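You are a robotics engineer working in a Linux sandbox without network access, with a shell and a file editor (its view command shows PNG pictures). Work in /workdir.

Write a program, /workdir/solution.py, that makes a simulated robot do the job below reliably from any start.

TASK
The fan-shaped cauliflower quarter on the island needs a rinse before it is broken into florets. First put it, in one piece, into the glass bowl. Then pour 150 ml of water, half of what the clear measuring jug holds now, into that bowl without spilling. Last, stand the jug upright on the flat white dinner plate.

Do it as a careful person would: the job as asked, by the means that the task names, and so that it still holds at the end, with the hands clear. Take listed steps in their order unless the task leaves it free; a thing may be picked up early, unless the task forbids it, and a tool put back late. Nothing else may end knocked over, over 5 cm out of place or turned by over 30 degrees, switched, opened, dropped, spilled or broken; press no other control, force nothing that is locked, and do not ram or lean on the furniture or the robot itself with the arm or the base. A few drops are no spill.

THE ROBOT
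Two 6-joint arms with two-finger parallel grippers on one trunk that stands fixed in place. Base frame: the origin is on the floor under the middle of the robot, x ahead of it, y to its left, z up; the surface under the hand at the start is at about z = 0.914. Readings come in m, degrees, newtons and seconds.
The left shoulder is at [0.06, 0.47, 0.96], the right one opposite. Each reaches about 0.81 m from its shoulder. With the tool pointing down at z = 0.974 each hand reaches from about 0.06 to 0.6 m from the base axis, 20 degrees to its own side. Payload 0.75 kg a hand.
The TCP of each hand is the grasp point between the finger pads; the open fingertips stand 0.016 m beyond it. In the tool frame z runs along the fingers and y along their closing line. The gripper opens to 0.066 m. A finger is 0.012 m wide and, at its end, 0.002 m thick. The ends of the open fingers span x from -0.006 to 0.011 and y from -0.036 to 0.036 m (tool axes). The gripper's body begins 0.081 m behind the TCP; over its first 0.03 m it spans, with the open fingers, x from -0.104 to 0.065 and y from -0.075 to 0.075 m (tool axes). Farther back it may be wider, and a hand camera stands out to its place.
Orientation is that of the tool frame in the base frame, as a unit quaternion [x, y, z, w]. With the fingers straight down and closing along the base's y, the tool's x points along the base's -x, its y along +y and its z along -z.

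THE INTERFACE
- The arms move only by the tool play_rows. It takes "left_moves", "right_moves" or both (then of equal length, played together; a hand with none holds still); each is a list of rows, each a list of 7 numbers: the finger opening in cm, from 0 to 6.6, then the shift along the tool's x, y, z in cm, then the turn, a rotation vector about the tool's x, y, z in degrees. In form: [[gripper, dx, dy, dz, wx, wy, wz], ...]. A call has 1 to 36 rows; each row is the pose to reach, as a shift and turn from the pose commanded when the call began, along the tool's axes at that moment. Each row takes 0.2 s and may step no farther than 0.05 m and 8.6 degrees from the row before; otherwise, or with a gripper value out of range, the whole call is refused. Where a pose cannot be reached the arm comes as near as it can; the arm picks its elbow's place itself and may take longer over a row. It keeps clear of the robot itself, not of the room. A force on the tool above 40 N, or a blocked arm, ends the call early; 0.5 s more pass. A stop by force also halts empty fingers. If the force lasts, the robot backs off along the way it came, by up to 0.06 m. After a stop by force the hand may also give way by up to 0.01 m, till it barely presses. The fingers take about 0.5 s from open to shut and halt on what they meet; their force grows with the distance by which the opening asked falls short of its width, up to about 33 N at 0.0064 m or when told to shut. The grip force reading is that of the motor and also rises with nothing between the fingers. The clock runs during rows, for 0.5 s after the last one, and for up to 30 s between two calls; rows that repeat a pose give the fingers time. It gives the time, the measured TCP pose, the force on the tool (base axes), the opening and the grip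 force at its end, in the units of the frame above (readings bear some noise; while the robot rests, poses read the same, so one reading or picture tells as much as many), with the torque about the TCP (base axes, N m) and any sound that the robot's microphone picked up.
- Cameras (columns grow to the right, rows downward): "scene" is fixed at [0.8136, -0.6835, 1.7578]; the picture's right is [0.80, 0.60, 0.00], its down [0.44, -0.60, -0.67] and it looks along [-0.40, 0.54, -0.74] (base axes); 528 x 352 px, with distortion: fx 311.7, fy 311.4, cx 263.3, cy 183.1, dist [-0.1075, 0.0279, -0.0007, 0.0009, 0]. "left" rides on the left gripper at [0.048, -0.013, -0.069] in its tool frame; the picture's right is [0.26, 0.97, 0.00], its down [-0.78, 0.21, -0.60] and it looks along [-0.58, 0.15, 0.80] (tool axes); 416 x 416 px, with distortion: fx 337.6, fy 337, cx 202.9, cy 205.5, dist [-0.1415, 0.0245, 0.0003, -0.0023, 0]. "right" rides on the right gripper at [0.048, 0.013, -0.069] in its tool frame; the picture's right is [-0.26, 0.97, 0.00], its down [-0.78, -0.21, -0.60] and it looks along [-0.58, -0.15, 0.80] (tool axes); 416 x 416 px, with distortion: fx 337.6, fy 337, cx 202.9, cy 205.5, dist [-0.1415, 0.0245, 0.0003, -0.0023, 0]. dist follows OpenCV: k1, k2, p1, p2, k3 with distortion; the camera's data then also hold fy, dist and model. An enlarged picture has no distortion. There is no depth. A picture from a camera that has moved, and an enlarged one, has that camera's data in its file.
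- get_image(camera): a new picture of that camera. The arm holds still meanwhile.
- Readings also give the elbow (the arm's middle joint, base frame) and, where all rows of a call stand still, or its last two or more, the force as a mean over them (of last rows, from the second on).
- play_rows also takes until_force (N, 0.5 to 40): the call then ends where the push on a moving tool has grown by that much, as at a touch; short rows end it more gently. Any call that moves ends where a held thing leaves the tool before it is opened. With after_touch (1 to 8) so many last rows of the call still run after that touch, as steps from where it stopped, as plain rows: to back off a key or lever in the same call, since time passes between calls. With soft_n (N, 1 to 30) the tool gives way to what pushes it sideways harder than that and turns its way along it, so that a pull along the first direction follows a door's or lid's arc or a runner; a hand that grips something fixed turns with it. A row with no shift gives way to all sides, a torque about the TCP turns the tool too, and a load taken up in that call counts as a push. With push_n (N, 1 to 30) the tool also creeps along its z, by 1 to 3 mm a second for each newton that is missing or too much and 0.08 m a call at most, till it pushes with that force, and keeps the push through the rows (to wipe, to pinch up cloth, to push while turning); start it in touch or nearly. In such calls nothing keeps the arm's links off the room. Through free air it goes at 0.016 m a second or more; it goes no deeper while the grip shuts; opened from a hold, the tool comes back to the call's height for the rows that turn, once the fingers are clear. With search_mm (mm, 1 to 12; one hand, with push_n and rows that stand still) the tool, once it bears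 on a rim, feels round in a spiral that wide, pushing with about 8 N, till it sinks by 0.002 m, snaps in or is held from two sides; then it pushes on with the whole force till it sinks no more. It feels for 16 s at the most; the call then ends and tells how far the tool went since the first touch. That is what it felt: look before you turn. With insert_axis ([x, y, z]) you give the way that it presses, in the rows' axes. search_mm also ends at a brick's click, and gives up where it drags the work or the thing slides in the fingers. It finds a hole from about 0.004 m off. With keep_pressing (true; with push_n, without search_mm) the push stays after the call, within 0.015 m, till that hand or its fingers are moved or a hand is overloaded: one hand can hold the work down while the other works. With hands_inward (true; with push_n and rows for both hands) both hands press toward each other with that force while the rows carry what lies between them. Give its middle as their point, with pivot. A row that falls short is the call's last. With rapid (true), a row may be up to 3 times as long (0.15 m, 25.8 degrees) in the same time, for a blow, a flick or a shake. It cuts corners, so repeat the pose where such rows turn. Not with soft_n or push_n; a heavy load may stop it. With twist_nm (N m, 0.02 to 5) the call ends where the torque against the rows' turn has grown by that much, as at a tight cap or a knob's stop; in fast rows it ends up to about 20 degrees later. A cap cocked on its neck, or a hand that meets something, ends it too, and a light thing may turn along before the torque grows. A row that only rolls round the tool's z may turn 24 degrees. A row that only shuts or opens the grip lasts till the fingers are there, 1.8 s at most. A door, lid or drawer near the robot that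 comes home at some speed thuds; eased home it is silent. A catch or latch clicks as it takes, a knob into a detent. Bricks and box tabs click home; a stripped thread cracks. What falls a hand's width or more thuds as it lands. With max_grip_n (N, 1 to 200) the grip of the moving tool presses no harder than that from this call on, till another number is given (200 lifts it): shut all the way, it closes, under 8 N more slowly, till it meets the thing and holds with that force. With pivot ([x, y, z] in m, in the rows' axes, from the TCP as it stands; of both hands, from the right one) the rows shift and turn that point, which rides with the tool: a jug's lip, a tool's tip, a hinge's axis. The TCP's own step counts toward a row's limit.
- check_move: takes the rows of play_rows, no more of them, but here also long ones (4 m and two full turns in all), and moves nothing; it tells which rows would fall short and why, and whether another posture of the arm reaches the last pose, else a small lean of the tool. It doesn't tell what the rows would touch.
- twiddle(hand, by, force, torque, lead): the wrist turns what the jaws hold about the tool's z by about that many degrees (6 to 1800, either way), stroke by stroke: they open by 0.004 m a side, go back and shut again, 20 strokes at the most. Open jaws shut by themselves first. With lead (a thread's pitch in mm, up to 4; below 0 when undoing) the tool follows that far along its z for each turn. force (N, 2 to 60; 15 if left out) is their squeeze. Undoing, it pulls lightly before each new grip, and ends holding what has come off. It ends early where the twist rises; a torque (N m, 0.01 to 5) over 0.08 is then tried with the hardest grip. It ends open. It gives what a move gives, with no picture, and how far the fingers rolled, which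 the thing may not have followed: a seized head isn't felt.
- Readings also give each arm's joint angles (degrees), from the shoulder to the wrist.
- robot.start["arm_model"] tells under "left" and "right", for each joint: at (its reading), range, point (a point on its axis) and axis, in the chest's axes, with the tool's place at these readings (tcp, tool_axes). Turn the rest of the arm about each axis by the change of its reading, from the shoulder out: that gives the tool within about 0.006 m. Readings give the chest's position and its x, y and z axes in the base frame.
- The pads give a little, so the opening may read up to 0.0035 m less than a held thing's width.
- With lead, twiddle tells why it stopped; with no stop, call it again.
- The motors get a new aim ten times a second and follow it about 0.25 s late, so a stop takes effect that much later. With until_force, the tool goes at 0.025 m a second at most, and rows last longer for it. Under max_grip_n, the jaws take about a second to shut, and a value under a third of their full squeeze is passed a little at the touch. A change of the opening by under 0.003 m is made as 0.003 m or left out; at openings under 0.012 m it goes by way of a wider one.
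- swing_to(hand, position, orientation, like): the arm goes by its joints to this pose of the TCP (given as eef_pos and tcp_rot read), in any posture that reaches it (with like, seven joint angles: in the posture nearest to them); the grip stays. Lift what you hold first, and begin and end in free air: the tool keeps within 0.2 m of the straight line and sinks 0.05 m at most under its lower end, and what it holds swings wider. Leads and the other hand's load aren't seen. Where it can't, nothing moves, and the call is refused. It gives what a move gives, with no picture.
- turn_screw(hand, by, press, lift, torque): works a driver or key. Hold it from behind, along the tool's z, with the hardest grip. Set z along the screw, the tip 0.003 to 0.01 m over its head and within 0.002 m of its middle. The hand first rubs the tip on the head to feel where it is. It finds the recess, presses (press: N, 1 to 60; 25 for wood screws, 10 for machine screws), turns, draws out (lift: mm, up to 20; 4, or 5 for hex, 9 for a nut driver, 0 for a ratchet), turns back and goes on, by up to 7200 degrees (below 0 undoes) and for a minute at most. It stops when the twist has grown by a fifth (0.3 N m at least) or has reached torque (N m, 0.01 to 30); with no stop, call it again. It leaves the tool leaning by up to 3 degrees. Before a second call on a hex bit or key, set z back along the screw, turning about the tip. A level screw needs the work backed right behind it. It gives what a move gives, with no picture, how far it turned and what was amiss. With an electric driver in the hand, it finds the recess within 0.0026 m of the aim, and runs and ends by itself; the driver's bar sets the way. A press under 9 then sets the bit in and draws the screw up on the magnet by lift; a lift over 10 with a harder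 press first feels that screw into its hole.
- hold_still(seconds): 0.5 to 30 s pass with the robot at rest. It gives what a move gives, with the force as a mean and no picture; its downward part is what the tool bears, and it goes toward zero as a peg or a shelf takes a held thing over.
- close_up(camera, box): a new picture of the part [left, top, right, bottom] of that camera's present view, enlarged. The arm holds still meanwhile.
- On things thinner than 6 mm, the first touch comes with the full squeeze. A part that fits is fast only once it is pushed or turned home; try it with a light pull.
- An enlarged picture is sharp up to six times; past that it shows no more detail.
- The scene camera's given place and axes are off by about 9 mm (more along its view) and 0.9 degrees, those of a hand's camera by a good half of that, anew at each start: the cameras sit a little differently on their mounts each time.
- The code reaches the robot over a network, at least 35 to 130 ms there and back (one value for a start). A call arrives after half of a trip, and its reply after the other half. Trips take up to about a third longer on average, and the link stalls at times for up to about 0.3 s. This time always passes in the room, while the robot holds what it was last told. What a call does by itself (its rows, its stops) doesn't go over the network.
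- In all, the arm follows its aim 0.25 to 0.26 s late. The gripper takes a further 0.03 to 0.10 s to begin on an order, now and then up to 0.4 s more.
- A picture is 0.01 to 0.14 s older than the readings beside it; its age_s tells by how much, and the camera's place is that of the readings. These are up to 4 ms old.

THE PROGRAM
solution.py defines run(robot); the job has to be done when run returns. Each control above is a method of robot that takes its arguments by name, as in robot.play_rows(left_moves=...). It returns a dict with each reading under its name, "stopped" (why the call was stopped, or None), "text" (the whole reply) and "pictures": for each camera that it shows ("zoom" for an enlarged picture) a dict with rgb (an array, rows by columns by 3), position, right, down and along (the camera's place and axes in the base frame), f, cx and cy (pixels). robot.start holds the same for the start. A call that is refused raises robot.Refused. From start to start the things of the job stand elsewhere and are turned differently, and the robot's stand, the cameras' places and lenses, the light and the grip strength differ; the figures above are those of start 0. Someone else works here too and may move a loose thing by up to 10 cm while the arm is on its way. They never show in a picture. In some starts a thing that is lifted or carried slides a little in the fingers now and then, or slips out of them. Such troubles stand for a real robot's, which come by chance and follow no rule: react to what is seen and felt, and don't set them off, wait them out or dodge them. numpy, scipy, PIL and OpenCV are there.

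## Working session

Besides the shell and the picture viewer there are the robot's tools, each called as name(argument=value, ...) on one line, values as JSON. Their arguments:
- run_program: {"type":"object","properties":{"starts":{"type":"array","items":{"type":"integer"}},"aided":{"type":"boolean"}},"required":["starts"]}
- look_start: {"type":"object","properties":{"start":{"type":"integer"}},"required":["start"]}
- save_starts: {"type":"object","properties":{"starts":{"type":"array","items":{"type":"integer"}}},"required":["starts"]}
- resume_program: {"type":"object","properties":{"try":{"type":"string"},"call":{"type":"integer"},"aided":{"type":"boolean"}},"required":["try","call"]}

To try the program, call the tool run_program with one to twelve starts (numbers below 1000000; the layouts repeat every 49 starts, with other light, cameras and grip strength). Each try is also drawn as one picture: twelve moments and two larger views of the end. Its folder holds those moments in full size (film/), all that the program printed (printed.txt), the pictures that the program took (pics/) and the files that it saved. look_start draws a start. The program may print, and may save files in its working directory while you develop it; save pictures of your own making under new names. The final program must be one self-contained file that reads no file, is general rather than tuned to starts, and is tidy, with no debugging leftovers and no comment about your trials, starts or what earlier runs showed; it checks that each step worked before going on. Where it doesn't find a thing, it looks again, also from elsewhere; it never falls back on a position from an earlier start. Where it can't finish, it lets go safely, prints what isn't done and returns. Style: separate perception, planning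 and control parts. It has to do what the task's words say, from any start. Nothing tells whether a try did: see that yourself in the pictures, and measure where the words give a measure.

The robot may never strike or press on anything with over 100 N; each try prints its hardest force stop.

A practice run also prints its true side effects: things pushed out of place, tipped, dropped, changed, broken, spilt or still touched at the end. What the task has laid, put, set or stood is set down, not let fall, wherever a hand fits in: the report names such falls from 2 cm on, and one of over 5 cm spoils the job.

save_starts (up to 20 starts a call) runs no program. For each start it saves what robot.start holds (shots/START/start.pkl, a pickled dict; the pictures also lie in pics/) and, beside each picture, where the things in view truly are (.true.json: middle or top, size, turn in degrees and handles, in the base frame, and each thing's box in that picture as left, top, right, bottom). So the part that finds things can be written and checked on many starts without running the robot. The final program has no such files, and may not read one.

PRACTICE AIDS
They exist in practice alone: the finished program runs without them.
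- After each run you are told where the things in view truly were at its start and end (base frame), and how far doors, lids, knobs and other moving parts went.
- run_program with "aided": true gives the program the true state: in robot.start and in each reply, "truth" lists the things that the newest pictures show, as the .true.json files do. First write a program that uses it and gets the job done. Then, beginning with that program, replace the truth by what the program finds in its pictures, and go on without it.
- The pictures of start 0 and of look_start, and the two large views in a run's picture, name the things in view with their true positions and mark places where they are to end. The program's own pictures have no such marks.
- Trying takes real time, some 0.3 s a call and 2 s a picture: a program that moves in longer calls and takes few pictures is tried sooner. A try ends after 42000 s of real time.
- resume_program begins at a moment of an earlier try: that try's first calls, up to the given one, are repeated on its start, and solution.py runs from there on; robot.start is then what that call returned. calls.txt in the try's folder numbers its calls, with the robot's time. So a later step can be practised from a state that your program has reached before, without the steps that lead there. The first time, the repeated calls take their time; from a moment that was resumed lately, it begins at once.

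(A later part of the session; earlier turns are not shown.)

```bash
cd /workdir; cat src/g_plan.py
```

```text
# ----------------------------------------------------------------------------
# Planning: how to handle the quarter
# ----------------------------------------------------------------------------

FINGER_MIDDLE, FINGERTIP = 0.0026, 0.016


def from_fingertips(T):
    """The tool pose that puts the point midway between the fingertips at T."""
    return T @ pose(place=(-FINGER_MIDDLE, 0, -FINGERTIP))


class Cradle:
    """Lifting the narrow end on two fingers rolls the quarter onto its broad end."""

    OPENING = 0.026
    AXIS, NARROW_END = heading(19), heading(109)
    CONTACT = 0.002 * AXIS + 0.058 * NARROW_END - 0.002 * Z
    TOOL = from_fingertips(aimed(-71, 30, CONTACT))
    ROLLS_BY = -0.04 * NARROW_END
    LOOKS = (pose(rotation(Y * 10), (0, 0, -0.145)), pose(place=(0, 0, -0.095)), pose(place=(0, 0, -0.055)))

    @classmethod
    def tools(cls):
        return [(0.0, cls.TOOL)]

    @classmethod
    def path(cls, Q):
        tool, axis, rolling = Q @ cls.TOOL, Q[:3, :3] @ cls.AXIS, cls.rolling()
        path = [shifted(tool, apply(Q, point) - apply(Q, cls.CONTACT)) for point in rolling]
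        return path, shifted(path[-1], 0.05 * np.cross(Z, axis) + 0.02 * Z)

    @classmethod
    def rolling(cls):
        T = np.eye(4)
        floor = Quarter.POINTS[:, 2].min()
        for _ in range(17):
            yield apply(T, cls.CONTACT)
            points = apply(T, Quarter.POINTS)
            T = turned(T, 3 * cls.AXIS, points[points[:, 2] < points[:, 2].min() + 0.002].mean(axis=0))
            T = shifted(T, Z * (floor - apply(T, Quarter.POINTS)[:, 2].min()))


class Pinch:
    """The raised end of the propped quarter, between the coring cut and the underside."""

    OPENING, FORCE, WIDTHS = 0.056, 10.0, (0.022, 0.041)
    NORMAL = Quarter.NORMALS[2]
    END = unit(np.cross(NORMAL, heading(17.7)))
    ACROSS = np.cross(END, NORMAL)
    STRAIGHT = from_fingertips(frame(-END, 0.05 * ACROSS - NORMAL, 0.005 * ACROSS + 0.057 * END + 0.0145 * NORMAL))
    LOOKS = (pose(rotation(Y * 8), (0.06, 0, -0.115)), pose(place=(0.025, 0, -0.06)), pose(place=(0, 0, -0.025)))

    @classmethod
    def tools(cls):
        """The grips with their prices: swivelling about the closing line lengthens the arm's reach."""
        return [(abs(angle) / 40, turned(cls.STRAIGHT, cls.STRAIGHT[:3, 1] * angle, backed(cls.STRAIGHT, -0.011)[:3, 3]))
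                for angle in range(-48, 49, 8)]


def in_bowl(Q, bowl, above=0.0):
    """The quarter, turned as Q, where it lies deepest in the bowl without touching; raised by above."""
    points = Quarter.POINTS @ Q[:3, :3].T

    def height(aside):
        return np.max(np.interp(np.hypot(*(points[:, :2] + aside).T), *Bowl.INSIDE) - points[:, 2])

    aside = min(itertools.product(np.arange(-0.02, 0.021, 0.004), repeat=2), key=height)
    return pose(Q[:3, :3], bowl[:3, 3] + (*aside, height(aside) + above))


def way_into_bowl(arm, now, Q, held, things):
    """The cost and the poses of the held quarter from Q, up past the rim and over it to the bowl's floor."""
    top = Z * (TABLE + Bowl.SOLID[2] + Quarter.PROPPED_HEIGHT + 0.03)
    others = without(without(things, Bowl), Quarter)

    def cost(way):
        return tool_cost(arm, [T @ held for T in through(way, 0.03, 10)], others, now)[0]

    def rising_cost(way):
        balls = placed_balls(through(way[1:], 0.02, 10)[1:], np.insert(Quarter.POINTS, 3, 0, axis=1))
        return (cost(way) + min(penalty(clearance(balls, without(things, Quarter)), -0.01, 0.02), 3.0)
                + 3 * level_distance(way[0][:3, 3], way[-1][:3, 3]))

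    rising = min(([Q, shifted(Q, Z * 0.015), pose(Q[:3, :3], Q[:3, 3] * (1, 1, 0) + top + (*aside, 0))]
                  for aside in itertools.product(np.arange(-0.075, 0.076, 0.025), repeat=2)), key=rising_cost)
    ends = [in_bowl(T, things[Bowl]) for T in spins(Q, range(-90, 91, 10))]
    way = min((rising + [pose(end[:3, :3], end[:3, 3] * (1, 1, 0) + top), end] for end in ends),
              key=lambda way: cost(way) + 0.002 * gap(Q, way[-1])[1])
    return cost(way), way


# ----------------------------------------------------------------------------
# Planning: how to handle the jug
# ----------------------------------------------------------------------------


class Grip:
    """A way for one arm to hold the jug: by the handle to carry it, or by the rim to turn it where it stands."""

    # Low on the handle's straight bar: a jug that slides keeps its lean until the fingers come to the bend.
    ON_HANDLE = np.array([Jug.HANDLE, 0, 0.066])
    ROOM_TO_SLIDE = 0.025
    PITCH, DEPTH, SPLAY = 30, -0.004, 5
    # Under the jug's weight, hand and jug hang lower than the readings say.
    DROOP = shifted(turned(np.eye(4), -4 * Y, ON_HANDLE), -0.002 * Z)

    def __init__(self, arm, tool, carries):
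        self.arm, self.tool, self.carries = arm, tool, carries
        self.opening = 0.033 if carries else 0.05
        self.price = 1.0 if carries else 1.3

    @classmethod
    def every(cls, arms):
        for arm, side in itertools.product(arms, (90, -90)):
            on_handle = aimed(side + cls.SPLAY * np.sign(side), cls.PITCH, cls.ON_HANDLE)
            yield cls(arm, on_handle @ pose(place=(-FINGER_MIDDLE, 0, cls.DEPTH)), True)
            for at in (-135, -105, -75, -45, 45, 75, 105, 135):
                yield cls(arm, aimed(at + side, 45, heading(at) * 0.059 + Z * 0.137), False)

    def cost(self, jugs, things, now=None):
        """The cost of moving the held jug along these poses, and the posture to begin in."""
        cost, posture = tool_cost(self.arm, [J @ self.tool for J in jugs], things, now, True)
        if np.isfinite(cost):
            cost += penalty(clearance(placed_balls(jugs, Jug.BALLS), things), 0.0, 0.03)
        return cost, posture

    def away(self, tool, distance):
        """The tool drawn back from its hold: level from the handle, along its fingers from the rim."""
        return shifted(tool, -distance * unit(tool[:3, 2] * (1, 1, not self.carries)))

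    def cost_at_rest(self, J, things):
        """The cost of taking or leaving the jug where it stands at J."""
        tool = J @ self.tool
        path = [self.away(tool, 0.075), self.away(tool, 0.035), tool, shifted(tool, Z * 0.05 * self.carries)]
        return tool_cost(self.arm, path, things, None, True)[0]

    def cost_to_pour(self, jugs, things, eye, now=None):
        """Like cost; the wrist also has to stay well bent, and the arm should not hide the jug from the eye."""
        cost, posture = self.cost(jugs, things, now)
        if np.isfinite(cost):
            tools = [J @ self.tool for J in jugs]
            cost += penalty(np.abs(self.arm.way(tools, posture)[:, 4]).min(), 8, 35)
            for J, balls in zip(jugs[::3], self.arm.balls(tools[::3])):
                middle = Jug.middle(J)
                sight = np.insert(middle + np.outer(np.linspace(0, 0.5, 15), unit(eye - middle)), 3, 0, axis=1)
                cost += 0.3 * min(penalty(separation(sight, balls), -0.02, 0.06), 1.5)
        return cost


class Feeling:
    """Behind their pads the fingers are hollow, so how far they shut on the handle tells when they reach too far."""

    ON_PADS, OPENING = 0.00915, 0.018
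    # Any deeper, the gripper's body would push the jug.
    DEPTHS = (0.004, 0.01)

    @classmethod
    def too_deep(cls, width):
        """How far fingers that shut to this width in a probe reach beyond the best hold."""
        return np.interp(width, (0.0055, 0.0066, 0.0085, cls.ON_PADS, 0.0096), (0.02, 0.016, 0.0125, 0.0095, 0.008))


def pouring(arm, bowl, side, tilts):
    """The jug's poses at these tilts, pouring from a bearing of the bowl: upright it hangs beside the rim.

    An arm that has far to reach pours into the nearer half of the bowl.
    """
    towards_arm, across = (arm.shoulder - bowl[:3, 3]) * (1, 1, 0), heading(side + 90)
    target = bowl[:3, 3] + across * (across @ unit(towards_arm)) * np.interp(np.linalg.norm(towards_arm), (0.57, 0.65), (0, 0.03))
    poses = []
    for tilt in tilts:
        out, height = (np.interp(tilt, (0, 50, 60), values) for values in ((0.14, 0.035, 0.03), (0.195, 0.175, 0.16)))
        R = rotation(Z * side) @ rotation(-Y * tilt)
        poses.append(pose(R, target + heading(side) * out + Z * height - R @ Jug.LIP))
    return poses


def carrying(start, end, height, long_way):
    """The jug's poses from start to end, upright, with its base at least this high between them."""
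    spin = wrap(yaw_of(end) - yaw_of(start))
    spin -= 360 * np.sign(spin) * long_way
    shares = np.linspace(0, 1, 2 + int(max(abs(spin) / 8, level_distance(start[:3, 3], end[:3, 3]) / 0.03)))
    return ([start] + [standing(start[:3, 3] + (end - start)[:3, 3] * s, yaw_of(start) + spin * s, TABLE + height)
                       for s in shares] + [end])


class Carry:
    """One hold on the jug: the grip, the jug's path, and the bowl's side if the path leads to the pour."""

    def __init__(self, grip, path, posture, side):
        self.grip, self.path, self.posture, self.side = grip, path, posture, side


class JugRoutes:
    """The cheapest chain of holds that takes the jug to the bowl and then onto the plate.

    Between two holds the jug rests on the table, where the other hand or another grip takes over.
    """

    YAWS = range(0, 360, 15)
    TILTS = (0, 12, 25, 37, 48, 60, 71)

    def __init__(self, grips, prices, things, table, last_rest, eye):
        self.grips, self.prices, self.jug, self.things = grips, np.array(prices), things[Jug], without(things, Jug)
        in_place = spins(last_rest, self.YAWS)
        on_table = in_place + [standing(place, yaw) for place in self.free_spots(table) for yaw in self.YAWS]
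        self.rests = on_table + [standing(things[Plate][:3, 3], yaw, TABLE + Plate.FLOOR) for yaw in self.YAWS]
        self.on_plate = np.arange(len(self.rests)) >= len(on_table)
        self.tiltings = [[pouring(g.arm, things[Bowl], side, self.TILTS) for side in self.YAWS] for g in grips]
        self.holds = np.array([[g.cost_at_rest(J, self.things) if g.carries or i < len(in_place) else np.inf
                                for i, J in enumerate(self.rests)] for g in grips])
        crowding = [penalty(clearance(placed_balls([J], Jug.BALLS), self.things), 0.008, 0.04) for J in on_table]
        self.leavings = self.holds + np.pad(crowding, (0, len(self.YAWS)))
        self.pours = np.array([[g.cost_to_pour(tilting, self.things, eye) if g.carries else np.inf
                                for tilting in tiltings] for g, tiltings in zip(grips, self.tiltings)])
        self.pours += [[np.interp(within(table, tilting[0]), (0, 0.05), (0.4, 0)) for tilting in tiltings]
                       for tiltings in self.tiltings]
        self.after = self.costs_to_go(np.where(self.on_plate, 0.0, np.inf), np.inf)
        self.after_pour = (self.leavings + self.after).min(axis=1)
        self.before = self.costs_to_go(np.full(len(self.rests), np.inf), self.pours.min(axis=1) + self.after_pour)

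    def free_spots(self, table):
        """Places between the bowl and the plate, well inside the table's edge, with room for the jug."""
        middle = (self.things[Bowl][:2, 3] + self.things[Plate][:2, 3]) / 2
        spots = [middle + shift for shift in itertools.product(np.arange(-0.16, 0.161, 0.04), repeat=2)]
        return [p for p in spots if within(table, standing(p)) > 0.07
                and clearance([(*p, TABLE + z, 0.06) for z in (0.02, 0.1)], self.things) > 0.02]

    def costs_to_go(self, costs, finishing):
        """For each rest, the least cost to the job's end if all ways between rests were free."""
        for _ in range(4):
            onward = np.minimum((self.leavings + costs).min(axis=1), finishing)
            via = (self.holds + (self.prices + onward)[:, None]).min(axis=0)
            costs = np.where(self.on_plate, costs, np.minimum(costs, via))
        return costs

    def moves(self, start, rest, to_pour, held):
        """What may come next: (cost, estimate of what follows, grip's index, rest's index, side's index)."""
        for g in range(len(self.grips)) if held is None else [held]:
            taking = self.prices[g] + self.holds[g, rest] if held is None else 0
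            to_go = self.before if to_pour else self.after
            for r in np.flatnonzero(np.isfinite(taking + self.leavings[g] + to_go)):
                yield taking + self.leavings[g, r] + effort(start, self.rests[r]), to_go[r], g, r, None
            for s in np.flatnonzero(np.isfinite(taking + self.pours[g] + self.after_pour[g]) & to_pour):
                yield taking + self.pours[g, s] + effort(start, self.tiltings[g][s][0]), self.after_pour[g], g, None, s

    def best_way(self, start, now, g, r, s):
        """The added cost and the Carry for a move, over or around what is in between."""
        grip, best = self.grips[g], (np.inf, None)
        ending = [self.rests[r]] if s is None else self.tiltings[g][s]
        for height, long_way in itertools.product((0.065, 0.135) if grip.carries else (0.0,), (False, True)):
            path = carrying(start, ending[0], height, long_way)
            followed, posture = grip.arm.strain([J @ grip.tool for J in path + ending], now, True)
            if np.isfinite(followed):
                cost = 0.4 * grip.cost(path[1:-1], self.things, posture)[0] + 0.3 * (height > 0.1)
                if cost < best[0]:
                    best = cost, Carry(grip, path, posture, None if s is None else self.YAWS[s])
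        return best

    def chain(self, to_pour, held=None, now=None):
        """The Carries from the jug's present pose to the job's end, or None; held is the index of its grip."""
        queue, order, visited = [], itertools.count(), set()

        def branch(spent, chain, start, rest, to_pour, held, now):
            for cost, to_go, *move in self.moves(start, rest, to_pour, held):
                heapq.heappush(queue, (spent + cost + 1.2 * to_go, next(order), spent + cost,
                                       chain, start, now, to_pour, move, None))

        branch(0, [], self.jug, 0, to_pour, held, now)
        for _ in range(1500):
            if not queue:
                break
            key, _, spent, chain, start, now, to_pour, (g, r, s), carry = heapq.heappop(queue)
            state = (r, to_pour) if s is None else (g, s, "pour")
            if state in visited:
                continue
            if carry is None:
                cost, carry = self.best_way(start, now, g, r, s)
                if carry:
                    heapq.heappush(queue, (key + cost, next(order), spent + cost,
                                           chain, start, now, to_pour, (g, r, s), carry))
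                continue
            visited.add(state)
            if s is not None:
                posture = carry.grip.arm.way([J @ carry.grip.tool for J in carry.path], carry.posture)[-1]
                branch(spent, chain + [carry], carry.path[-1], None, False, g, posture)
            elif self.on_plate[r]:
                return chain + [carry]
            else:
                branch(spent, chain + [carry], self.rests[r], r, to_pour, None, None)
        return None


def effort(start, end):
    return 0.3 * level_distance(start[:3, 3], end[:3, 3]) + 0.001 * abs(wrap(yaw_of(end) - yaw_of(start)))


class Water:
    """What is known of the water in the jug, and the tilts that pour the portion in a few helpings."""

    # The jug keeps this many millilitres at this tilt, and so many fewer for each further degree.
    KEEPS, AT_TILT, PER_DEGREE = 225.0, 64.0, 16.0
    TOLERANCE = 7.0

    def __init__(self):
        self.left, self.at_first = 2 * PORTION, []
        self.begun, self.tilt = False, None

    @property
    def level(self):
        return Jug.level(self.left)

    @property
    def goal(self):
        return np.median(self.at_first) - PORTION

    @property
    def poured(self):
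        return self.begun and self.left - self.goal < self.TOLERANCE

    def bounds(self):
        """The least and the most millilitres that may be left."""
        return 70.0 if self.begun else self.left - 60, self.left + 60

    def note(self, left):
        self.left = left
        if not self.begun:
            self.at_first.append(left)

    def start_over(self):
        """Forget the last tilt, as the jug is held in another way."""
        self.tilt = None

    def next_tilt(self):
        """The tilt for the next helping: at first well short of the goal, then most of the remaining way."""
        excess = self.left - self.goal
        if self.tilt is None:
            self.tilt = self.AT_TILT + (self.KEEPS - self.goal - 55) / self.PER_DEGREE
        else:
            self.tilt += (0.7 * excess + 2) / self.PER_DEGREE
        self.begun = True
        return self.tilt
```

```bash
cd /workdir; cat src/h_control.py src/i_workspace.py
```

```text
# ----------------------------------------------------------------------------
# Control: the hands
# ----------------------------------------------------------------------------


class Setback(Exception):
    """A step did not work out; it may be tried again."""


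class Halt(Setback):
    """The robot ended a move early."""


class Stall(Halt):
    """The arm could not follow a row as it was asked."""


class Link:
    """The robot's controls and its newest readings."""

    def __init__(self, robot):
        self.robot, self.readings = robot, dict(robot.start)

    def call(self, control, **arguments):
        try:
            reply = getattr(self.robot, control)(**arguments)
        except self.robot.Refused as refusal:
            raise Setback(f"{control} was refused: {refusal}") from refusal
        self.readings.update(reply)
        return reply


class Hand:
    """One arm. Its joints are soft and stick, so each is aimed past its goal by as much as it was seen to trail."""

    WIDE = 0.066
    # Degrees by which each joint trails as its angle falls and as it rises, with the wrist half a metre out.
    TRAIL = np.array([(-0.2, -2.2, -0.85, -0.4, -0.35, -0.3), (0.2, 0.0, 0.05, 0.3, 0.15, 0.3)])
    LIFTING = np.array([False, True, True, False, False, False])
    JUG_TRAIL = np.array([(0, -2.0, -0.5, 0, 0, 0), (0, -1.0, -0.35, 0, 0, 0)])

    def __init__(self, link, side):
        self.link, self.side, self.arm = link, side, Arm(side, link.readings)
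        self.opening = self.WIDE
        self.home, self.home_posture = self.pose, self.joints
        self.goal = self.aim = self.pose
        self.trail, self.rising = self.TRAIL, np.zeros(6, bool)
        self.track, self.unloaded = [], None

    def reading(self, name):
        return self.link.readings[f"{self.side}_{name}"]

    @property
    def pose(self):
        return pose(Rotation.from_quat(self.reading("tcp_rot")).as_matrix(), self.reading("eef_pos"))

    @property
    def joints(self):
        return np.delete(self.reading("joint angles"), 2)

    @property
    def width(self):
        return self.reading("gripper_width")

    @property
    def loaded(self):
        return self.unloaded is not None

    @property
    def parked(self):
        return gap(self.goal, self.home)[0] < 0.02

    def balls(self):
        return self.arm.balls([self.pose])[0]

    def check(self, reply):
        if reply["stopped"]:
            self.goal = self.aim = self.pose
            stretched = self.arm.solve([self.pose])[2][0] < Arm.EASY_SPARE
            raise (Stall if stretched and "force" in reply["stopped"] else Halt)(reply["stopped"])

    def play(self, aims, **options):
        for first in range(0, len(aims), 36):
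            batch = aims[first:first + 36]
            steps = [inverse(self.aim) @ T for T in batch]
            rows = [[100 * self.opening, *(100 * T[:3, 3]).tolist(), *rotvec(T).tolist()] for T in steps]
            reply = self.link.call("play_rows", **{f"{self.side}_moves": rows}, **options)
            self.aim = batch[-1]
            self.check(reply)
            if short := re.search(r"out of reach.*?row (\d+).*", reply["text"]):
                self.goal, self.aim = self.pose, batch[int(short[1]) - 1]
                raise Stall(f"the {self.side} hand is {short[0]}")

    def leverage(self, T):
        """How much more each joint trails at this pose: the shoulder's share grows with the reach."""
        wrist = backed(T, Arm.HAND)[:3, 3]
        return np.array([1, max(level_distance(wrist, self.arm.shoulder), 0.2) / 0.5, 1, 1, 1, 1])

    def aims(self, path, careful, turn):
        """What to command so that the tool passes through the path, with no joint turning more than this in a row.

        When a stretched arm lifts one of shoulder and elbow and lowers the other, their friction reads
        as a great force on the tool. There they move in turn.
        """
        passed, *way = self.arm.way([self.pose] + path, self.joints)
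        last, aims = passed, []
        for T, joints, spare in zip(path, way, self.arm.solve(path)[2]):
            moves, lifted = np.abs(joints - passed) > 0.06, np.minimum(joints, passed)
            self.rising, passed = np.where(moves, joints > passed, self.rising), np.where(moves, joints, passed)
            stages = [(joints, self.rising)]
            if self.rising[1] != self.rising[2] and spare < 0.5 * careful:
                stages = [(np.where(self.LIFTING, stage, joints), np.where(self.LIFTING, lowering, self.rising))
                          for stage, lowering in ((lifted, False), (lifted, False), (joints, True), (joints, True))]
            for stage, self.rising in stages:
                rows = np.linspace(last, stage, 2 + int(np.abs(stage - last).max() / turn))[1:]
                aims.extend(rows + np.choose(self.rising, self.trail) * self.leverage(T))
                last = stage
        return through([self.aim] + self.arm.tool_poses(aims), 0.048, 8.4)[1:]

    def paced(self, path, careful):
        """The path in shorter steps where the arm is stretched."""
        steps = np.interp(self.arm.solve(path)[2] / careful, (0.55, 0.8, 1), (0.003, 0.007, 0.03))
        return [T for A, B, step in zip([self.goal] + path, path, steps) for T in between(A, B, step, 8.0)]

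    def follow(self, poses, step=0.03, turn=6.0, rest=1):
        """Move through the poses, by step metres and turn degrees a row, and stay for rest rows.

        Where the arm stalls, it goes on with more care.
        """
        path = through([self.goal] + poses, step, turn)[1:]
        if self.loaded and self.arm.play(self.arm.way([self.pose] + path, self.joints)[1:]) < 0:
            raise Setback(f"the {self.side} wrist cannot turn that far")
        for stalls in range(4):
            careful = Arm.EASY_SPARE * (2.0 if stalls else 1.0 if self.loaded else 0.5)
            path = self.paced(path, careful)
            aims, self.goal = self.aims(path, careful, 4.0 if stalls else 9.0), poses[-1]
            try:
                self.play(aims + aims[-1:] * rest)
                return self.track.extend(path)
            except Halt as halt:
                passed = int(np.argmin([np.dot(gap(T, self.pose), (1, 0.002)) for T in path]))
                self.track.extend(path[:passed])
                path = path[passed:]
                if stalls == 3 or not isinstance(halt, Stall):
                    raise

    def load(self, trail):
        """Begin to carry something under which the joints trail by this much more."""
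        self.track, self.unloaded, self.trail = [self.goal], self.trail, self.trail + trail

    def unload(self):
        if self.loaded:
            self.trail, self.unloaded = self.unloaded, None

    def learn(self):
        """Note how far the joints stayed behind in the last move, which has to have ended in free air."""
        reached, wanted = self.arm.way([self.pose, self.goal], self.joints)
        behind = wanted - reached
        behind[[3, 5]] -= (behind[[3, 5]] - behind[[3, 5]].mean()) * max(0, 1 - abs(wanted[4]) / 20)
        seen = np.clip(np.choose(self.rising, self.trail) + behind / self.leverage(self.goal), -7, 7)
        self.trail = np.array([np.where(self.rising, np.minimum(self.trail[0], seen), seen),
                               np.where(self.rising, seen, np.maximum(self.trail[1], seen))])

    def trim(self, rounds=3, tolerance=0.0015):
        """After a move in free air, correct the aim until the tool is at its goal."""
        for _ in range(rounds):
            distance, angle = gap(self.pose, self.goal)
            if distance > 0.05 or angle > 12:
                raise Setback(f"the {self.side} hand did not get to its goal")
            self.learn()
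            if distance < tolerance and angle < 600 * tolerance:
                return
            self.follow([self.goal])

    def reach(self, T, step=0.015, tolerance=0.0015):
        self.follow([T], step, 5)
        self.trim(tolerance=tolerance)

    def swing(self, T, posture):
        reply = self.link.call("swing_to", hand=self.side, position=T[:3, 3].tolist(),
                               orientation=Rotation.from_matrix(T[:3, :3]).as_quat().tolist(),
                               like=np.insert(posture, 2, 0).tolist())
        self.goal = self.aim = T
        self.check(reply)

    def fingers(self, opening, rows=4, **options):
        self.opening = opening
        self.play([self.aim] * rows, **options)

    def shut(self, force, rows=8):
        self.fingers(0.0, rows, max_grip_n=force)


# ----------------------------------------------------------------------------
# Control: looking around and moving among the things
# ----------------------------------------------------------------------------


class Workspace:
    """The hands, the cameras, and where the things were last seen."""

    MIDDLE, EXTENT = np.array([0.5, 0.0, TABLE]), (0.3, 0.62)
    SURE, ENOUGH, GLIMPSE = 0.5, 0.33, 0.25

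    def __init__(self, robot):
        self.link = Link(robot)
        self.hands = {side: Hand(self.link, side) for side in ("left", "right")}
        self.cameras = Cameras(self.link, self.hands)
        self.things, self.table = {}, None
        self.water = Water()

    @property
    def holder(self):
        return next((hand for hand in self.hands.values() if hand.loaded), None)

    def other(self, hand):
        return self.hands["left" if hand.side == "right" else "right"]

    def travel(self, hand, T, posture):
        """Take an empty hand through free air, moving the other aside if it is in the way."""
        other = self.other(hand)
        legs = free_route(hand.arm, hand.pose, hand.joints, T, posture, self.things, other.balls())
        if legs is None and T is not hand.home and other is not self.holder and not other.parked:
            self.park(other)
            return self.travel(hand, T, posture)
        if legs is None:
            raise Setback(f"the {hand.side} hand has no free way")
        for goal, joints in legs:
            if joints is None:
                hand.follow([goal], rest=0)
            else:
                hand.swing(goal, joints)

    def park(self, hand):
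        if not hand.parked:
            self.travel(hand, hand.home, hand.home_posture)

    def stand_off(self, hand, point, distance, choice=0, like=None, beside=0.0):
        """Aim a hand's camera at the point, or this far beside it; each further choice looks from another side."""
        options = viewpoints(hand.arm, self.cameras.on_tool[hand.side], point, distance, self.things,
                             self.other(hand).balls(), like, beside)
        for _ in range(choice):
            options = [o for o in options if gap(o[0], options[0][0])[0] > 0.15]
        if not options:
            raise Setback(f"the {hand.side} camera has no clear view")
        self.travel(hand, *options[0])
        hand.follow([options[0][0]], rest=2)

    def outline(self, kind):
        return Jug.filled(self.water.level) if kind is Jug else kind.outline

    def fit(self, kind, view, guess, reach):
        """The agreement and pose of a resting thing within reach of a guess."""
        if kind is Jug:
            return fit_jug(view, self.outline(Jug), guess, reach)
        if kind is Quarter:
            return fit_quarter(view, guess, reach)
        return fit_around(view, kind.outline, [guess], reach)

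    def candidates(self, kind, view):
        """Likely places of a thing anywhere in a picture, leaving out those that other things take up."""
        guesses, shape = kind.search(self.MIDDLE + X * 0.3 * (kind is Block), self.water.level)
        found = scan(view, shape, guesses, self.EXTENT, 0.008 if kind is Quarter else 0.005, 12)
        return [T for _, T in found if self.has_room(kind, T)]

    def has_room(self, kind, T):
        if self.table is not None and within(self.table, T) < -0.03:
            return False
        return all(level_distance(T[:3, 3], U[:3, 3]) > 0.7 * (kind.SOLID[0] + other.SOLID[0])
                   for other, U in without(self.things, kind).items() if {kind, other} != {Jug, Plate})

    def enlarged(self, camera, kind, T):
        return self.cameras.view(camera, kind.middle(T), kind.SIZE + 0.04)

    def search(self, camera, kind):
        """Fits of a thing at the likely places in a camera's picture."""
        for place in self.candidates(kind, self.cameras.view(camera))[:3]:
            guess = pose(self.things.get(kind, np.eye(4))[:3, :3], place[:3, 3])
            yield self.fit(kind, self.enlarged(camera, kind, guess), guess, 0.035)

    def fits_in_place(self, camera, kind):
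        if kind in self.things:
            yield self.fit(kind, self.enlarged(camera, kind, self.things[kind]), self.things[kind], 0.035)

    def scene_fits(self, kind):
        yield from self.fits_in_place("scene", kind)
        yield from self.search("scene", kind)

    def all_fits(self, kind):
        """Fits of a thing, from the quickest look to the most thorough; a hand that goes to look also clears the view."""
        yield from self.scene_fits(kind)
        last = self.things[kind][:3, 3] if kind in self.things else self.MIDDLE
        for hand in sorted(self.hands.values(), key=lambda hand: level_distance(hand.arm.shoulder, last)):
            with contextlib.suppress(Setback):
                self.stand_off(hand, last + Y * 0.15 * np.sign(hand.arm.shoulder[1]) * (kind not in self.things), 0.45)
                yield from self.scene_fits(kind)
                yield from self.fits_in_place(hand.side, kind)
                yield from self.search(hand.side, kind)
                self.park(hand)

    def note(self, kind, fits, enough):
        """Note a thing's place from the first sure fit or else the best one; False if none is good enough."""
        best = (0.0, None)
        for fit in fits:
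            best = max(best, fit, key=lambda f: f[0])
            if best[0] > self.SURE:
                break
        if best[0] >= enough:
            self.things[kind] = kind.resting(best[1])
        return best[0] >= enough

    def recheck(self, kind):
        """Note where a resting thing is now, if the scene camera can tell."""
        self.note(kind, self.scene_fits(kind), self.ENOUGH + 0.1)

    def locate(self, kind):
        """Find a resting thing anew, and note where it is."""
        if not self.note(kind, self.all_fits(kind), self.ENOUGH):
            raise Setback(f"the {kind.__name__.lower()} is nowhere to be seen")
        return self.things[kind]

    def survey(self):
        for kind in (Bowl, Plate, Quarter, Jug):
            self.locate(kind)
        view = self.cameras.view("scene")
        for guess in self.candidates(Block, view)[:1]:
            self.things[Block] = Block.resting(fit_near(view, Block.outline, guess, 3)[1])
        self.table = table_outline(view, np.array([T[:2, 3] for T in self.things.values()]))

    def shift(self, by):
        """Move all that is known, and what the scene camera will see, so that it agrees with a hand's readings."""
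        self.cameras.scene_shift += by
        self.things = {kind: shifted(T, by) for kind, T in self.things.items()}
        self.table = np.float32(self.table + by[:2])

    def register(self, kind, T):
        """Note that a hand sees the thing at T, and make the scene camera agree."""
        known = self.things[kind]
        score, seen = fit_around(self.enlarged("scene", kind, known), self.outline(kind), [known], 0.02)
        if score > self.ENOUGH + 0.1 and level_distance(T[:3, 3], seen[:3, 3]) < 0.06:
            self.shift((T - seen)[:3, 3] * (1, 1, 0))
        self.things[kind] = kind.resting(T)

    def gauge(self):
        """Note how much water the standing jug holds, if the scene camera can tell."""
        known = self.things[Jug]
        view = self.enlarged("scene", Jug, known)
        score, volume = water_in(view, fit_around(view, self.outline(Jug), [known], 0.02)[1], *self.water.bounds())
        if score > self.SURE:
            self.water.note(volume)

    def compare(self, camera, expected, reference):
        """One camera's Sighting of the held jug, placed by what it sees of a resting reference thing."""
        known = self.things[reference]
        if not all(self.cameras.faces(camera, p) for p in (Jug.middle(expected), reference.middle(known))):
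            return UNSEEN
        score, base = fit_around(self.enlarged(camera, reference, known), reference.outline, [known], 0.05)
        if score < self.ENOUGH:
            return UNSEEN
        view = self.enlarged(camera, Jug, expected)
        view.pose = pose(place=known[:3, 3]) @ inverse(upright_turn(base)) @ pose(place=-base[:3, 3]) @ view.pose
        view.doubt = (0.0, 0.3)
        seen = sight_held_jug(view, expected, *self.water.bounds())
        return seen._replace(score=min(score + 0.1, seen.score))

    def relate(self, expected, reference, with_water):
        """A Sighting of the held jug among the resting things: from the scene camera, or else from the other hand."""
        def clarity(seen):
            return min(seen.score, seen.water_score - 0.1) if with_water else seen.score

        self.recheck(reference)
        best, observer = self.compare("scene", expected, reference), self.other(self.holder)
        middle = Jug.middle(expected)
        for choice in range(2):
            if clarity(best) < (self.SURE + 0.1 if with_water and not choice else self.ENOUGH + 0.1):
                with contextlib.suppress(Setback):
                    self.stand_off(observer, middle, 0.42, choice, beside=0.3 * (self.things[reference][:3, 3] - middle))
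                    best = max(best, self.compare(observer.side, expected, reference), key=clarity)
        if clarity(best) < self.ENOUGH:
            raise Setback("the jug is not to be seen well in the hand")
        return best
```

```bash
cd /workdir; cat src/j_job.py
```

```text
# ----------------------------------------------------------------------------
# Control: the job
# ----------------------------------------------------------------------------


class Job:
    """A part of the task, done in steps; after a setback, what is held goes back and the step begins anew."""

    TRIES = 12

    def __init__(self, space):
        self.space = space
        self.hand, self.slid = None, 0.0
        self.setbacks = collections.Counter()

    def complete(self):
        for left in reversed(range(self.TRIES)):
            try:
                if self.done():
                    return True
                if left:
                    self.step()
            except Setback as setback:
                print(f"Setback: {setback}.")
                if not self.recover():
                    break
        return False

    def take_back(self):
        """Retrace the way to where the held thing was taken up; False if the hand does not get there."""
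        hand = self.hand
        way = [shifted(T, Z * self.slid) for T in hand.track[::-1]]
        for _ in range(3):
            with contextlib.suppress(Setback):
                hand.follow(way, step=0.012, rest=3)
            if gap(hand.pose, way[-1])[0] < 0.02 or not self.holding():
                return True
            way = way[int(np.argmin([gap(T, hand.pose)[0] for T in way])):]
        return False

    def recover(self):
        """Bring both hands home, empty; False if what is held could not be put down."""
        if self.hand is not None:
            self.setbacks[self.method()] += 1
            if self.hand.loaded and self.holding() and not self.take_back():
                return False
            self.hand.unload()
            with contextlib.suppress(Setback):
                self.let_go()
        self.hand = None
        for hand in self.space.hands.values():
            with contextlib.suppress(Setback):
                hand.fingers(Hand.WIDE, 2)
                self.space.park(hand)
        return True

    def withdraw(self, opening, away):
        """Open the working hand this far, take it to a pose clear of the thing, and bring both hands home."""
        hand = self.hand
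        hand.fingers(opening, 5)
        hand.unload()
        hand.follow([away], step=0.01)
        hand.fingers(Hand.WIDE, 2)
        self.hand = None
        for free in (hand, self.space.other(hand)):
            self.space.park(free)


class QuarterJob(Job):
    """Putting the quarter into the bowl in one piece."""

    RELEASE_HEIGHT = 0.009

    def done(self):
        space = self.space
        bowl = space.locate(Bowl)
        centre = bowl[:3, 3] + Z * 0.055
        inside = paleness(space.cameras.view("scene", centre, 0.17), centre, 0.04) > 0.6
        if inside:
            space.things.pop(Quarter, None)
        return inside

    def method(self):
        return self.hand

    def holding(self):
        return self.hand.width > Pinch.WIDTHS[0] - 0.008

    def let_go(self):
        self.withdraw(Hand.WIDE, backed(self.hand.goal, 0.08))

    def step(self):
        Q = self.space.locate(Quarter)
        if Quarter.propped(Q):
            self.move_into_bowl(Q)
        else:
            self.prop_up(Q)

    def choose_hand(self, Q, method):
        """The hand, its pose on the quarter and its posture that suit the method best."""
        options = []
        for hand, (price, tool) in itertools.product(self.space.hands.values(), method.tools()):
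            path = [Q @ tool @ look for look in method.LOOKS] + [Q @ tool]
            cost, posture = tool_cost(hand.arm, path, without(self.space.things, Quarter))
            if method is Pinch and np.isfinite(cost):
                cost += way_into_bowl(hand.arm, posture, Q, tool, self.space.things)[0]
            options.append((cost + price + 0.5 * self.setbacks[hand], hand, tool, posture))
        cost, *choice = min(options, key=lambda option: option[0])
        if not np.isfinite(cost):
            raise Setback("no hand can get at the quarter's narrow end")
        return choice

    def sight(self, Q, tool, look, far):
        """Look at the quarter from near the tool's pose on it, until it shows where it is expected."""
        space, hand = self.space, self.hand
        for _ in range(3):
            if not np.isfinite(hand.arm.strain([Q @ tool @ look, Q @ tool], hand.joints)[0]):
                raise Setback("the quarter is out of reach")
            hand.reach(Q @ tool @ look, tolerance=0.005)
            view, expected = space.cameras.view(hand.side).halved(), Q
            if far:
                score, Q = fit_around(view, Quarter.outline, spins(Q, (0, -4, 4)), 0.055, lean=1.0, spin=2.0)
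            else:
                score, Q = nudge(view, Quarter.outline, Q, tool[:3, 3], 0.014)
            if score < (space.SURE if far else space.GLIMPSE):
                break
            if gap(Q @ tool, expected @ tool)[0] < (0.025 if far else 0.01):
                return Q
        raise Setback("the quarter is not where it was")

    def approach(self, hand, Q, tool, posture, looks):
        """Bring the open hand up to the quarter in stages, with a new look at each; gives the quarter's pose."""
        self.space.travel(hand, Q @ tool @ looks[0], posture)
        self.hand = hand
        Q = self.sight(Q, tool, looks[0], True)
        self.space.register(Quarter, Q)
        for look in looks[1:]:
            Q = self.sight(Q, tool, look, False)
        return Q

    def prop_up(self, Q):
        hand, tool, posture = self.choose_hand(Q, Cradle)
        Q = self.approach(hand, Q, tool, posture, Cradle.LOOKS)
        path, away = Cradle.path(Q)
        hand.opening = Cradle.OPENING
        hand.reach(backed(path[0], 0.012))
        hand.follow(path, step=0.006, rest=2)
        hand.trim(tolerance=0.004)
        self.space.things[Quarter] = Quarter.resting(Q @ pose(Quarter.PROPPED, Cradle.ROLLS_BY))
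        self.withdraw(Cradle.OPENING, away)

    def pinch(self, hand, Q, tool, posture):
        Q = self.approach(hand, Q, tool, posture, Pinch.LOOKS)
        hand.opening = Pinch.OPENING
        hand.follow([backed(Q @ tool, 0.003)], step=0.006, rest=0)
        hand.reach(Q @ tool)
        hand.shut(2.0)
        if not Pinch.WIDTHS[0] < hand.width < Pinch.WIDTHS[1]:
            raise Setback("the fingers did not meet the quarter's narrow end")
        hand.shut(Pinch.FORCE, 5)
        return Q

    def move_into_bowl(self, Q):
        hand, tool, posture = self.choose_hand(Q, Pinch)
        held = inverse(self.pinch(hand, Q, tool, posture)) @ hand.goal
        hand.load(0.0)
        self.bring_over_bowl(held)
        self.lower(held, 0.04)
        self.sight_bowl(held)
        for above in (0.025, self.RELEASE_HEIGHT):
            self.lower(held, above)
        del self.space.things[Quarter]
        self.let_go()

    def bring_over_bowl(self, held):
        """Carry the quarter to above the bowl, following the bowl if it is moved meanwhile."""
        space, hand = self.space, self.hand
        space.recheck(Bowl)
        for _ in range(3):
            bowl = space.things[Bowl]
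            cost, way = way_into_bowl(hand.arm, hand.joints, hand.goal @ inverse(held), held, space.things)
            if not np.isfinite(cost):
                raise Setback("there is no way from the quarter to the bowl")
            hand.follow([way[1] @ held], step=0.004, rest=0)
            hand.follow([way[2] @ held], step=0.008)
            hand.trim(1)
            hand.follow([way[3] @ held], step=0.015, turn=4)
            hand.trim()
            space.recheck(Bowl)
            if gap(bowl, space.things[Bowl])[0] < 0.01:
                return
        raise Setback("the quarter does not come over the bowl")

    def sight_bowl(self, held):
        """Make the readings agree better with the arcs of the rim that the hand sees past the quarter."""
        space, hand = self.space, self.hand
        view, bowl = space.cameras.view(hand.side), space.things[Bowl]
        view.hide_solid(apply(hand.pose @ inverse(held), Quarter.POINTS))
        score, seen = nudge(view.halved(), Bowl.outline, bowl, Z * Bowl.SOLID[2], 0.02)
        off = (seen - bowl)[:3, 3] * np.interp(score, (0.12, 0.3), (0, 1)) * (0.8, 0.8, 0.5)
        space.things[Bowl] = shifted(bowl, off)

    def lower(self, held, above):
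        """Bring the held quarter to this height above its resting place in the bowl."""
        hand = self.hand
        if not self.holding():
            raise Setback("the quarter slipped out")
        Q = hand.goal @ inverse(held)
        hand.reach(in_bowl(Q, self.space.things[Bowl], above) @ held, 0.007)


class JugJob(Job):
    """Pouring the portion into the bowl and standing the jug on the plate.

    For a held jug at J the hand reads J @ held.
    """

    def __init__(self, space):
        super().__init__(space)
        self.grips = list(Grip.every([hand.arm for hand in space.hands.values()]))
        self.water, self.holds, self.misread = space.water, 0, 0.0
        self.last_rest = self.grip = self.held = None

    def done(self):
        if not self.water.poured:
            return False
        jug, plate = (self.space.locate(kind) for kind in (Jug, Plate))
        return level_distance(jug[:3, 3], plate[:3, 3]) < Plate.FLOOR_RADIUS - Jug.FOOT + 0.01

    def method(self):
        return self.grip

    def holding(self):
        return self.hand.width > 0.003

    def let_go(self):
        self.withdraw(self.grip.opening, self.grip.away(self.hand.goal, 0.075))

    def tools(self, jugs):
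        return [J @ self.held for J in jugs]

    def shift(self, by):
        self.space.shift(by * (1, 1, 0))
        self.last_rest = shifted(self.last_rest, by * (1, 1, 0))

    def plan(self, grip=None, now=None, tool=None):
        """The next Carry; if given, in this grip, from this posture and with the tool lying so on the jug."""
        space = self.space
        grips = [Grip(g.arm, tool, g.carries) if g is grip and tool is not None else g for g in self.grips]
        prices = [g.price + 0.7 * self.setbacks[g] + 0.3 * self.holds for g in self.grips]
        routes = JugRoutes(grips, prices, space.things, space.table, self.last_rest, space.cameras.scene[:3, 3])
        chain = routes.chain(not self.water.poured, grip and self.grips.index(grip), now)
        if chain is None:
            raise Setback("no way was found to move the jug")
        return chain[0]

    def plan_onward(self):
        self.space.things[Jug] = self.hand.goal @ inverse(self.held)
        return self.plan(self.grip, self.hand.joints, self.held)

    def step(self):
        space = self.space
        for kind in (Bowl, Plate, Jug):
            self.last_rest = space.locate(kind)
        for _ in range(0 if self.water.poured else 2):
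            space.gauge()
        self.take(self.plan())
        self.holds += 1
        if not self.grip.carries:
            return self.turn(self.plan_onward())
        self.lift()
        for _ in range(3):
            space.recheck(Plate if self.water.poured else Bowl)
            carry = self.plan_onward()
            if carry.side is None:
                self.carry(carry.path[1:-1])
                return self.set_down(carry.path[-1])
            self.carry(carry.path[1:])
            self.pour(carry.side)
        raise Setback("the arm cannot tilt the jug over the bowl")

    def as_taken(self, seen, hand, grip):
        """The pose at which the hand has to take a jug that it sees there: turned as it seems, placed as it is."""
        J, place = unskewed(seen, self.space.things[Jug], hand.pose), grip.tool[:3, 3]
        return shifted(seen, apply(J, place) - apply(seen, place))

    def inspect(self, hand, carry):
        """Look at the jug with the hand that is to take it; gives its pose as that hand has to take it."""
        space = self.space
        known = space.things[Jug]
        for choice, enough in enumerate(space.ENOUGH + np.array([0.1, 0.06, 0.03])):
            space.stand_off(hand, apply(known, (0.045, 0, 0.08)), 0.27, choice, carry.posture)
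            view = space.cameras.view(hand.side)
            score, seen = fit_around(view, space.outline(Jug), spins(known, (0, -4, 4)), 0.05, spin=0.7)
            if score > enough:
                break
            space.recheck(Jug)
            if choice == 2 or gap(known, space.things[Jug])[0] > 0.02:
                raise Setback("the jug is not where it was")
        space.register(Jug, unskewed(seen, known, hand.pose))
        return self.as_taken(seen, hand, carry.grip)

    def close_in(self, J):
        """Look at the jug at about J from just before the hold; gives the tool's pose in the hold."""
        space, hand, grip = self.space, self.hand, self.grip
        for distance in (0.075, 0.06):
            hand.reach(grip.away(J @ grip.tool, distance), tolerance=0.004)
            view = space.cameras.view(hand.side).halved()
            score, seen = nudge(view, space.outline(Jug), J, grip.tool[:3, 3], 0.025)
            if score > space.ENOUGH + 0.03:
                return self.as_taken(seen, hand, grip) @ grip.tool
        if grip.carries:
            raise Setback("the jug's handle is not to be seen")
        return J @ grip.tool

    def shut_at(self, tool, opening, force):
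        """Take the fingers, this far open, to a pose and shut them; gives their opening."""
        hand = self.hand
        hand.fingers(opening, 3)
        hand.reach(tool, 0.008)
        hand.shut(force)
        return hand.width

    def take_handle(self, tool):
        """Feel for where the handle leaves the fingers' pads, and hold it in their middle."""
        opening = self.grip.opening
        for depth in Feeling.DEPTHS:
            width, opening = self.shut_at(self.grip.away(tool, -depth), opening, 200.0), Feeling.OPENING
            if width <= Feeling.ON_PADS:
                break
        for _ in range(2):
            if not 0.003 < width < 0.014:
                raise Setback("the fingers missed the handle")
            depth -= Feeling.too_deep(width)
            width = self.shut_at(self.grip.away(tool, -depth), opening, 200.0)
            if Feeling.ON_PADS < width < 0.014:
                return
        raise Setback("the fingers do not hold the handle well")

    def take(self, carry):
        space, grip = self.space, carry.grip
        hand = space.hands[grip.arm.side]
        space.park(space.other(hand))
        J = self.inspect(hand, carry)
        self.last_rest = space.things[Jug]
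        ready = grip.away(J @ grip.tool, 0.085)
        space.travel(hand, ready, hand.arm.way([ready], self.plan(grip, carry.posture).posture)[0])
        self.hand, self.grip, self.slid = hand, grip, 0.0
        tool = self.close_in(J)
        hand.opening = grip.opening
        hand.reach(grip.away(tool, 0.035))
        if grip.carries:
            self.take_handle(tool)
        elif not 0.002 < self.shut_at(tool, grip.opening, 15.0) < 0.015:
            raise Setback("the fingers missed the jug's rim")
        self.shift((hand.goal - self.last_rest @ grip.tool)[:3, 3])
        self.held = inverse(self.last_rest) @ hand.goal

    def turn(self, carry):
        self.hand.follow(self.tools(shifted(J, Z * 0.003) for J in carry.path), step=0.008, turn=3, rest=2)
        self.space.things[Jug] = carry.path[-1]
        self.let_go()

    def lift(self):
        self.held = inverse(Grip.DROOP) @ self.held
        self.hand.load(Hand.JUG_TRAIL)
        self.hand.follow(self.tools([shifted(self.last_rest, Z * 0.065)]), step=0.007)
        self.hand.trim()

    def carry(self, path):
        self.hand.follow(self.tools(path[:1]), step=0.012, rest=0)
        self.hand.follow(self.tools(path), step=0.014, turn=4, rest=2)
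        self.hand.trim()

    def look(self, reference, with_water):
        """A Sighting of the held jug beside the reference thing."""
        if not self.holding():
            raise Setback("the jug slipped out")
        return self.space.relate(self.hand.pose @ inverse(self.held), reference, with_water)

    def adjust(self, seen, point, with_sag):
        """Make the readings agree with how far the jug is seen to have slid and sagged, and where this point of it is.

        The edges that show of its clear wall lie a little inside, so it seems farther away than it is.
        It cannot slide upwards: where it seems to, the hand's height is misread in this posture.
        """
        tool, hold = self.hand.pose, self.held[:3, 3]
        ray = Jug.middle(seen.pose) - seen.eye
        J = shifted(seen.pose, -0.016 * ray)
        J = shifted(J, 0.25 * ray * (tool[2, 3] - apply(J, hold)[2]) / ray[2])
        slide, sag = tool[2, 3] - apply(J, hold)[2], rotvec(self.held @ inverse(tool) @ J)[1]
        self.held = shifted(turned(self.held, -sag * with_sag * Y, hold), Z * slide)
        self.misread += min(self.slid + slide, 0)
        self.slid = max(self.slid + slide, 0)
        self.shift(apply(tool @ inverse(self.held), point) - apply(J, point))

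    def measure(self):
        """Note the water in the held jug from two looks that agree; gives the last Sighting."""
        volumes = []
        for _ in range(5):
            self.space.link.call("hold_still", seconds=1)
            seen = self.look(Bowl, True)
            volumes.append(seen.volume)
            if len(volumes) > 1 and abs(volumes[-1] - volumes[-2]) < 8:
                self.water.note(np.mean(volumes[-2:]))
                return seen
        raise Setback("the water's level is not to be seen")

    def pour(self, side):
        """Pour in helpings until the portion is out, or until the jug has to be brought to another side."""
        self.water.start_over()
        self.misread = 0.0
        for helping in range(10):
            self.adjust(self.measure(), Z * Jug.HEIGHT, helping == 0)
            if self.water.poured:
                break
            if self.slid > Grip.ROOM_TO_SLIDE:
                raise Setback("the jug has slid in the fingers and needs a new hold")
            tilt = self.water.next_tilt()
            side = self.best_side(side, tilt)
            if side is None:
                break
            self.tilt(side, tilt)
        self.held = shifted(self.held, -Z * self.misread)
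        self.space.park(self.space.other(self.hand))

    def best_side(self, side, tilt):
        """The side, near the given one, from which the jug as it is held pours most easily; None if it does not."""
        space, grip = self.space, Grip(self.grip.arm, self.held, True)
        here, things = self.hand.goal @ inverse(self.held), without(space.things, Jug)

        def cost(other):
            jugs = pouring(grip.arm, things[Bowl], other, np.linspace(0, tilt + 2, 13))
            way_there = grip.cost(through([here, jugs[0]], 0.01, 3), things, self.hand.joints)[0]
            tilting = grip.cost_to_pour(jugs, things, space.cameras.scene[:3, 3], self.hand.joints)
            return 0.06 * abs(other - side) + 0.1 * way_there + tilting

        best = min(side + np.arange(-15, 16, 5), key=cost)
        return best if np.isfinite(cost(best)) else None

    def tilt(self, side, tilt):
        """Tilt the jug over the bowl, let it run out and right it again."""
        space, hand = self.space, self.hand

        def tools(angles):
            return self.tools(pouring(hand.arm, space.things[Bowl], side, angles))

        hand.follow(tools([0]), step=0.01, turn=3, rest=0)
        upright = len(hand.track)
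        hand.follow(tools(np.arange(4, 49, 4)))
        hand.trim()
        if gap(hand.pose, hand.goal)[0] > 0.015:
            raise Setback("the jug does not come over the bowl")
        hand.follow(tools([*np.linspace(50, tilt - 8, 5), *np.arange(tilt - 7, tilt + 0.5)]))
        space.link.call("hold_still", seconds=4)
        hand.follow(tools([*np.arange(tilt - 2, 0, -4), 0]), rest=2)
        del hand.track[upright:]
        hand.trim(1)

    def set_down(self, J):
        space, hand = self.space, self.hand
        hand.reach(shifted(J, Z * 0.05) @ self.held, 0.008)
        if J[2, 3] > TABLE + Plate.FLOOR / 2:
            space.things[Jug] = J
            self.adjust(self.look(Plate, False), np.zeros(3), True)
            J = standing(space.things[Plate][:3, 3], yaw_of(J), J[2, 3])
            hand.reach(shifted(J, Z * 0.05) @ self.held, 0.008)
        hand.follow(self.tools([J]), step=0.005, rest=0)
        hand.unload()
        hand.follow(self.tools([shifted(J, -Z * 0.004) @ Grip.DROOP]), step=0.004, turn=1, rest=3)
        space.things[Jug] = Jug.resting(J)
        self.let_go()


def run(robot):
    space = Workspace(robot)
    try:
        space.survey()
    except Setback as setback:
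        return print(f"Nothing is done: {setback}.")
    if not QuarterJob(space).complete():
        return print("Not done: the quarter is not in the bowl, no water is poured and the jug is not on the plate.")
    jug = JugJob(space)
    if not jug.complete():
        print("Not done: " + ("" if space.water.poured else "the portion is not poured and ") + "the jug is not on the plate.")
```

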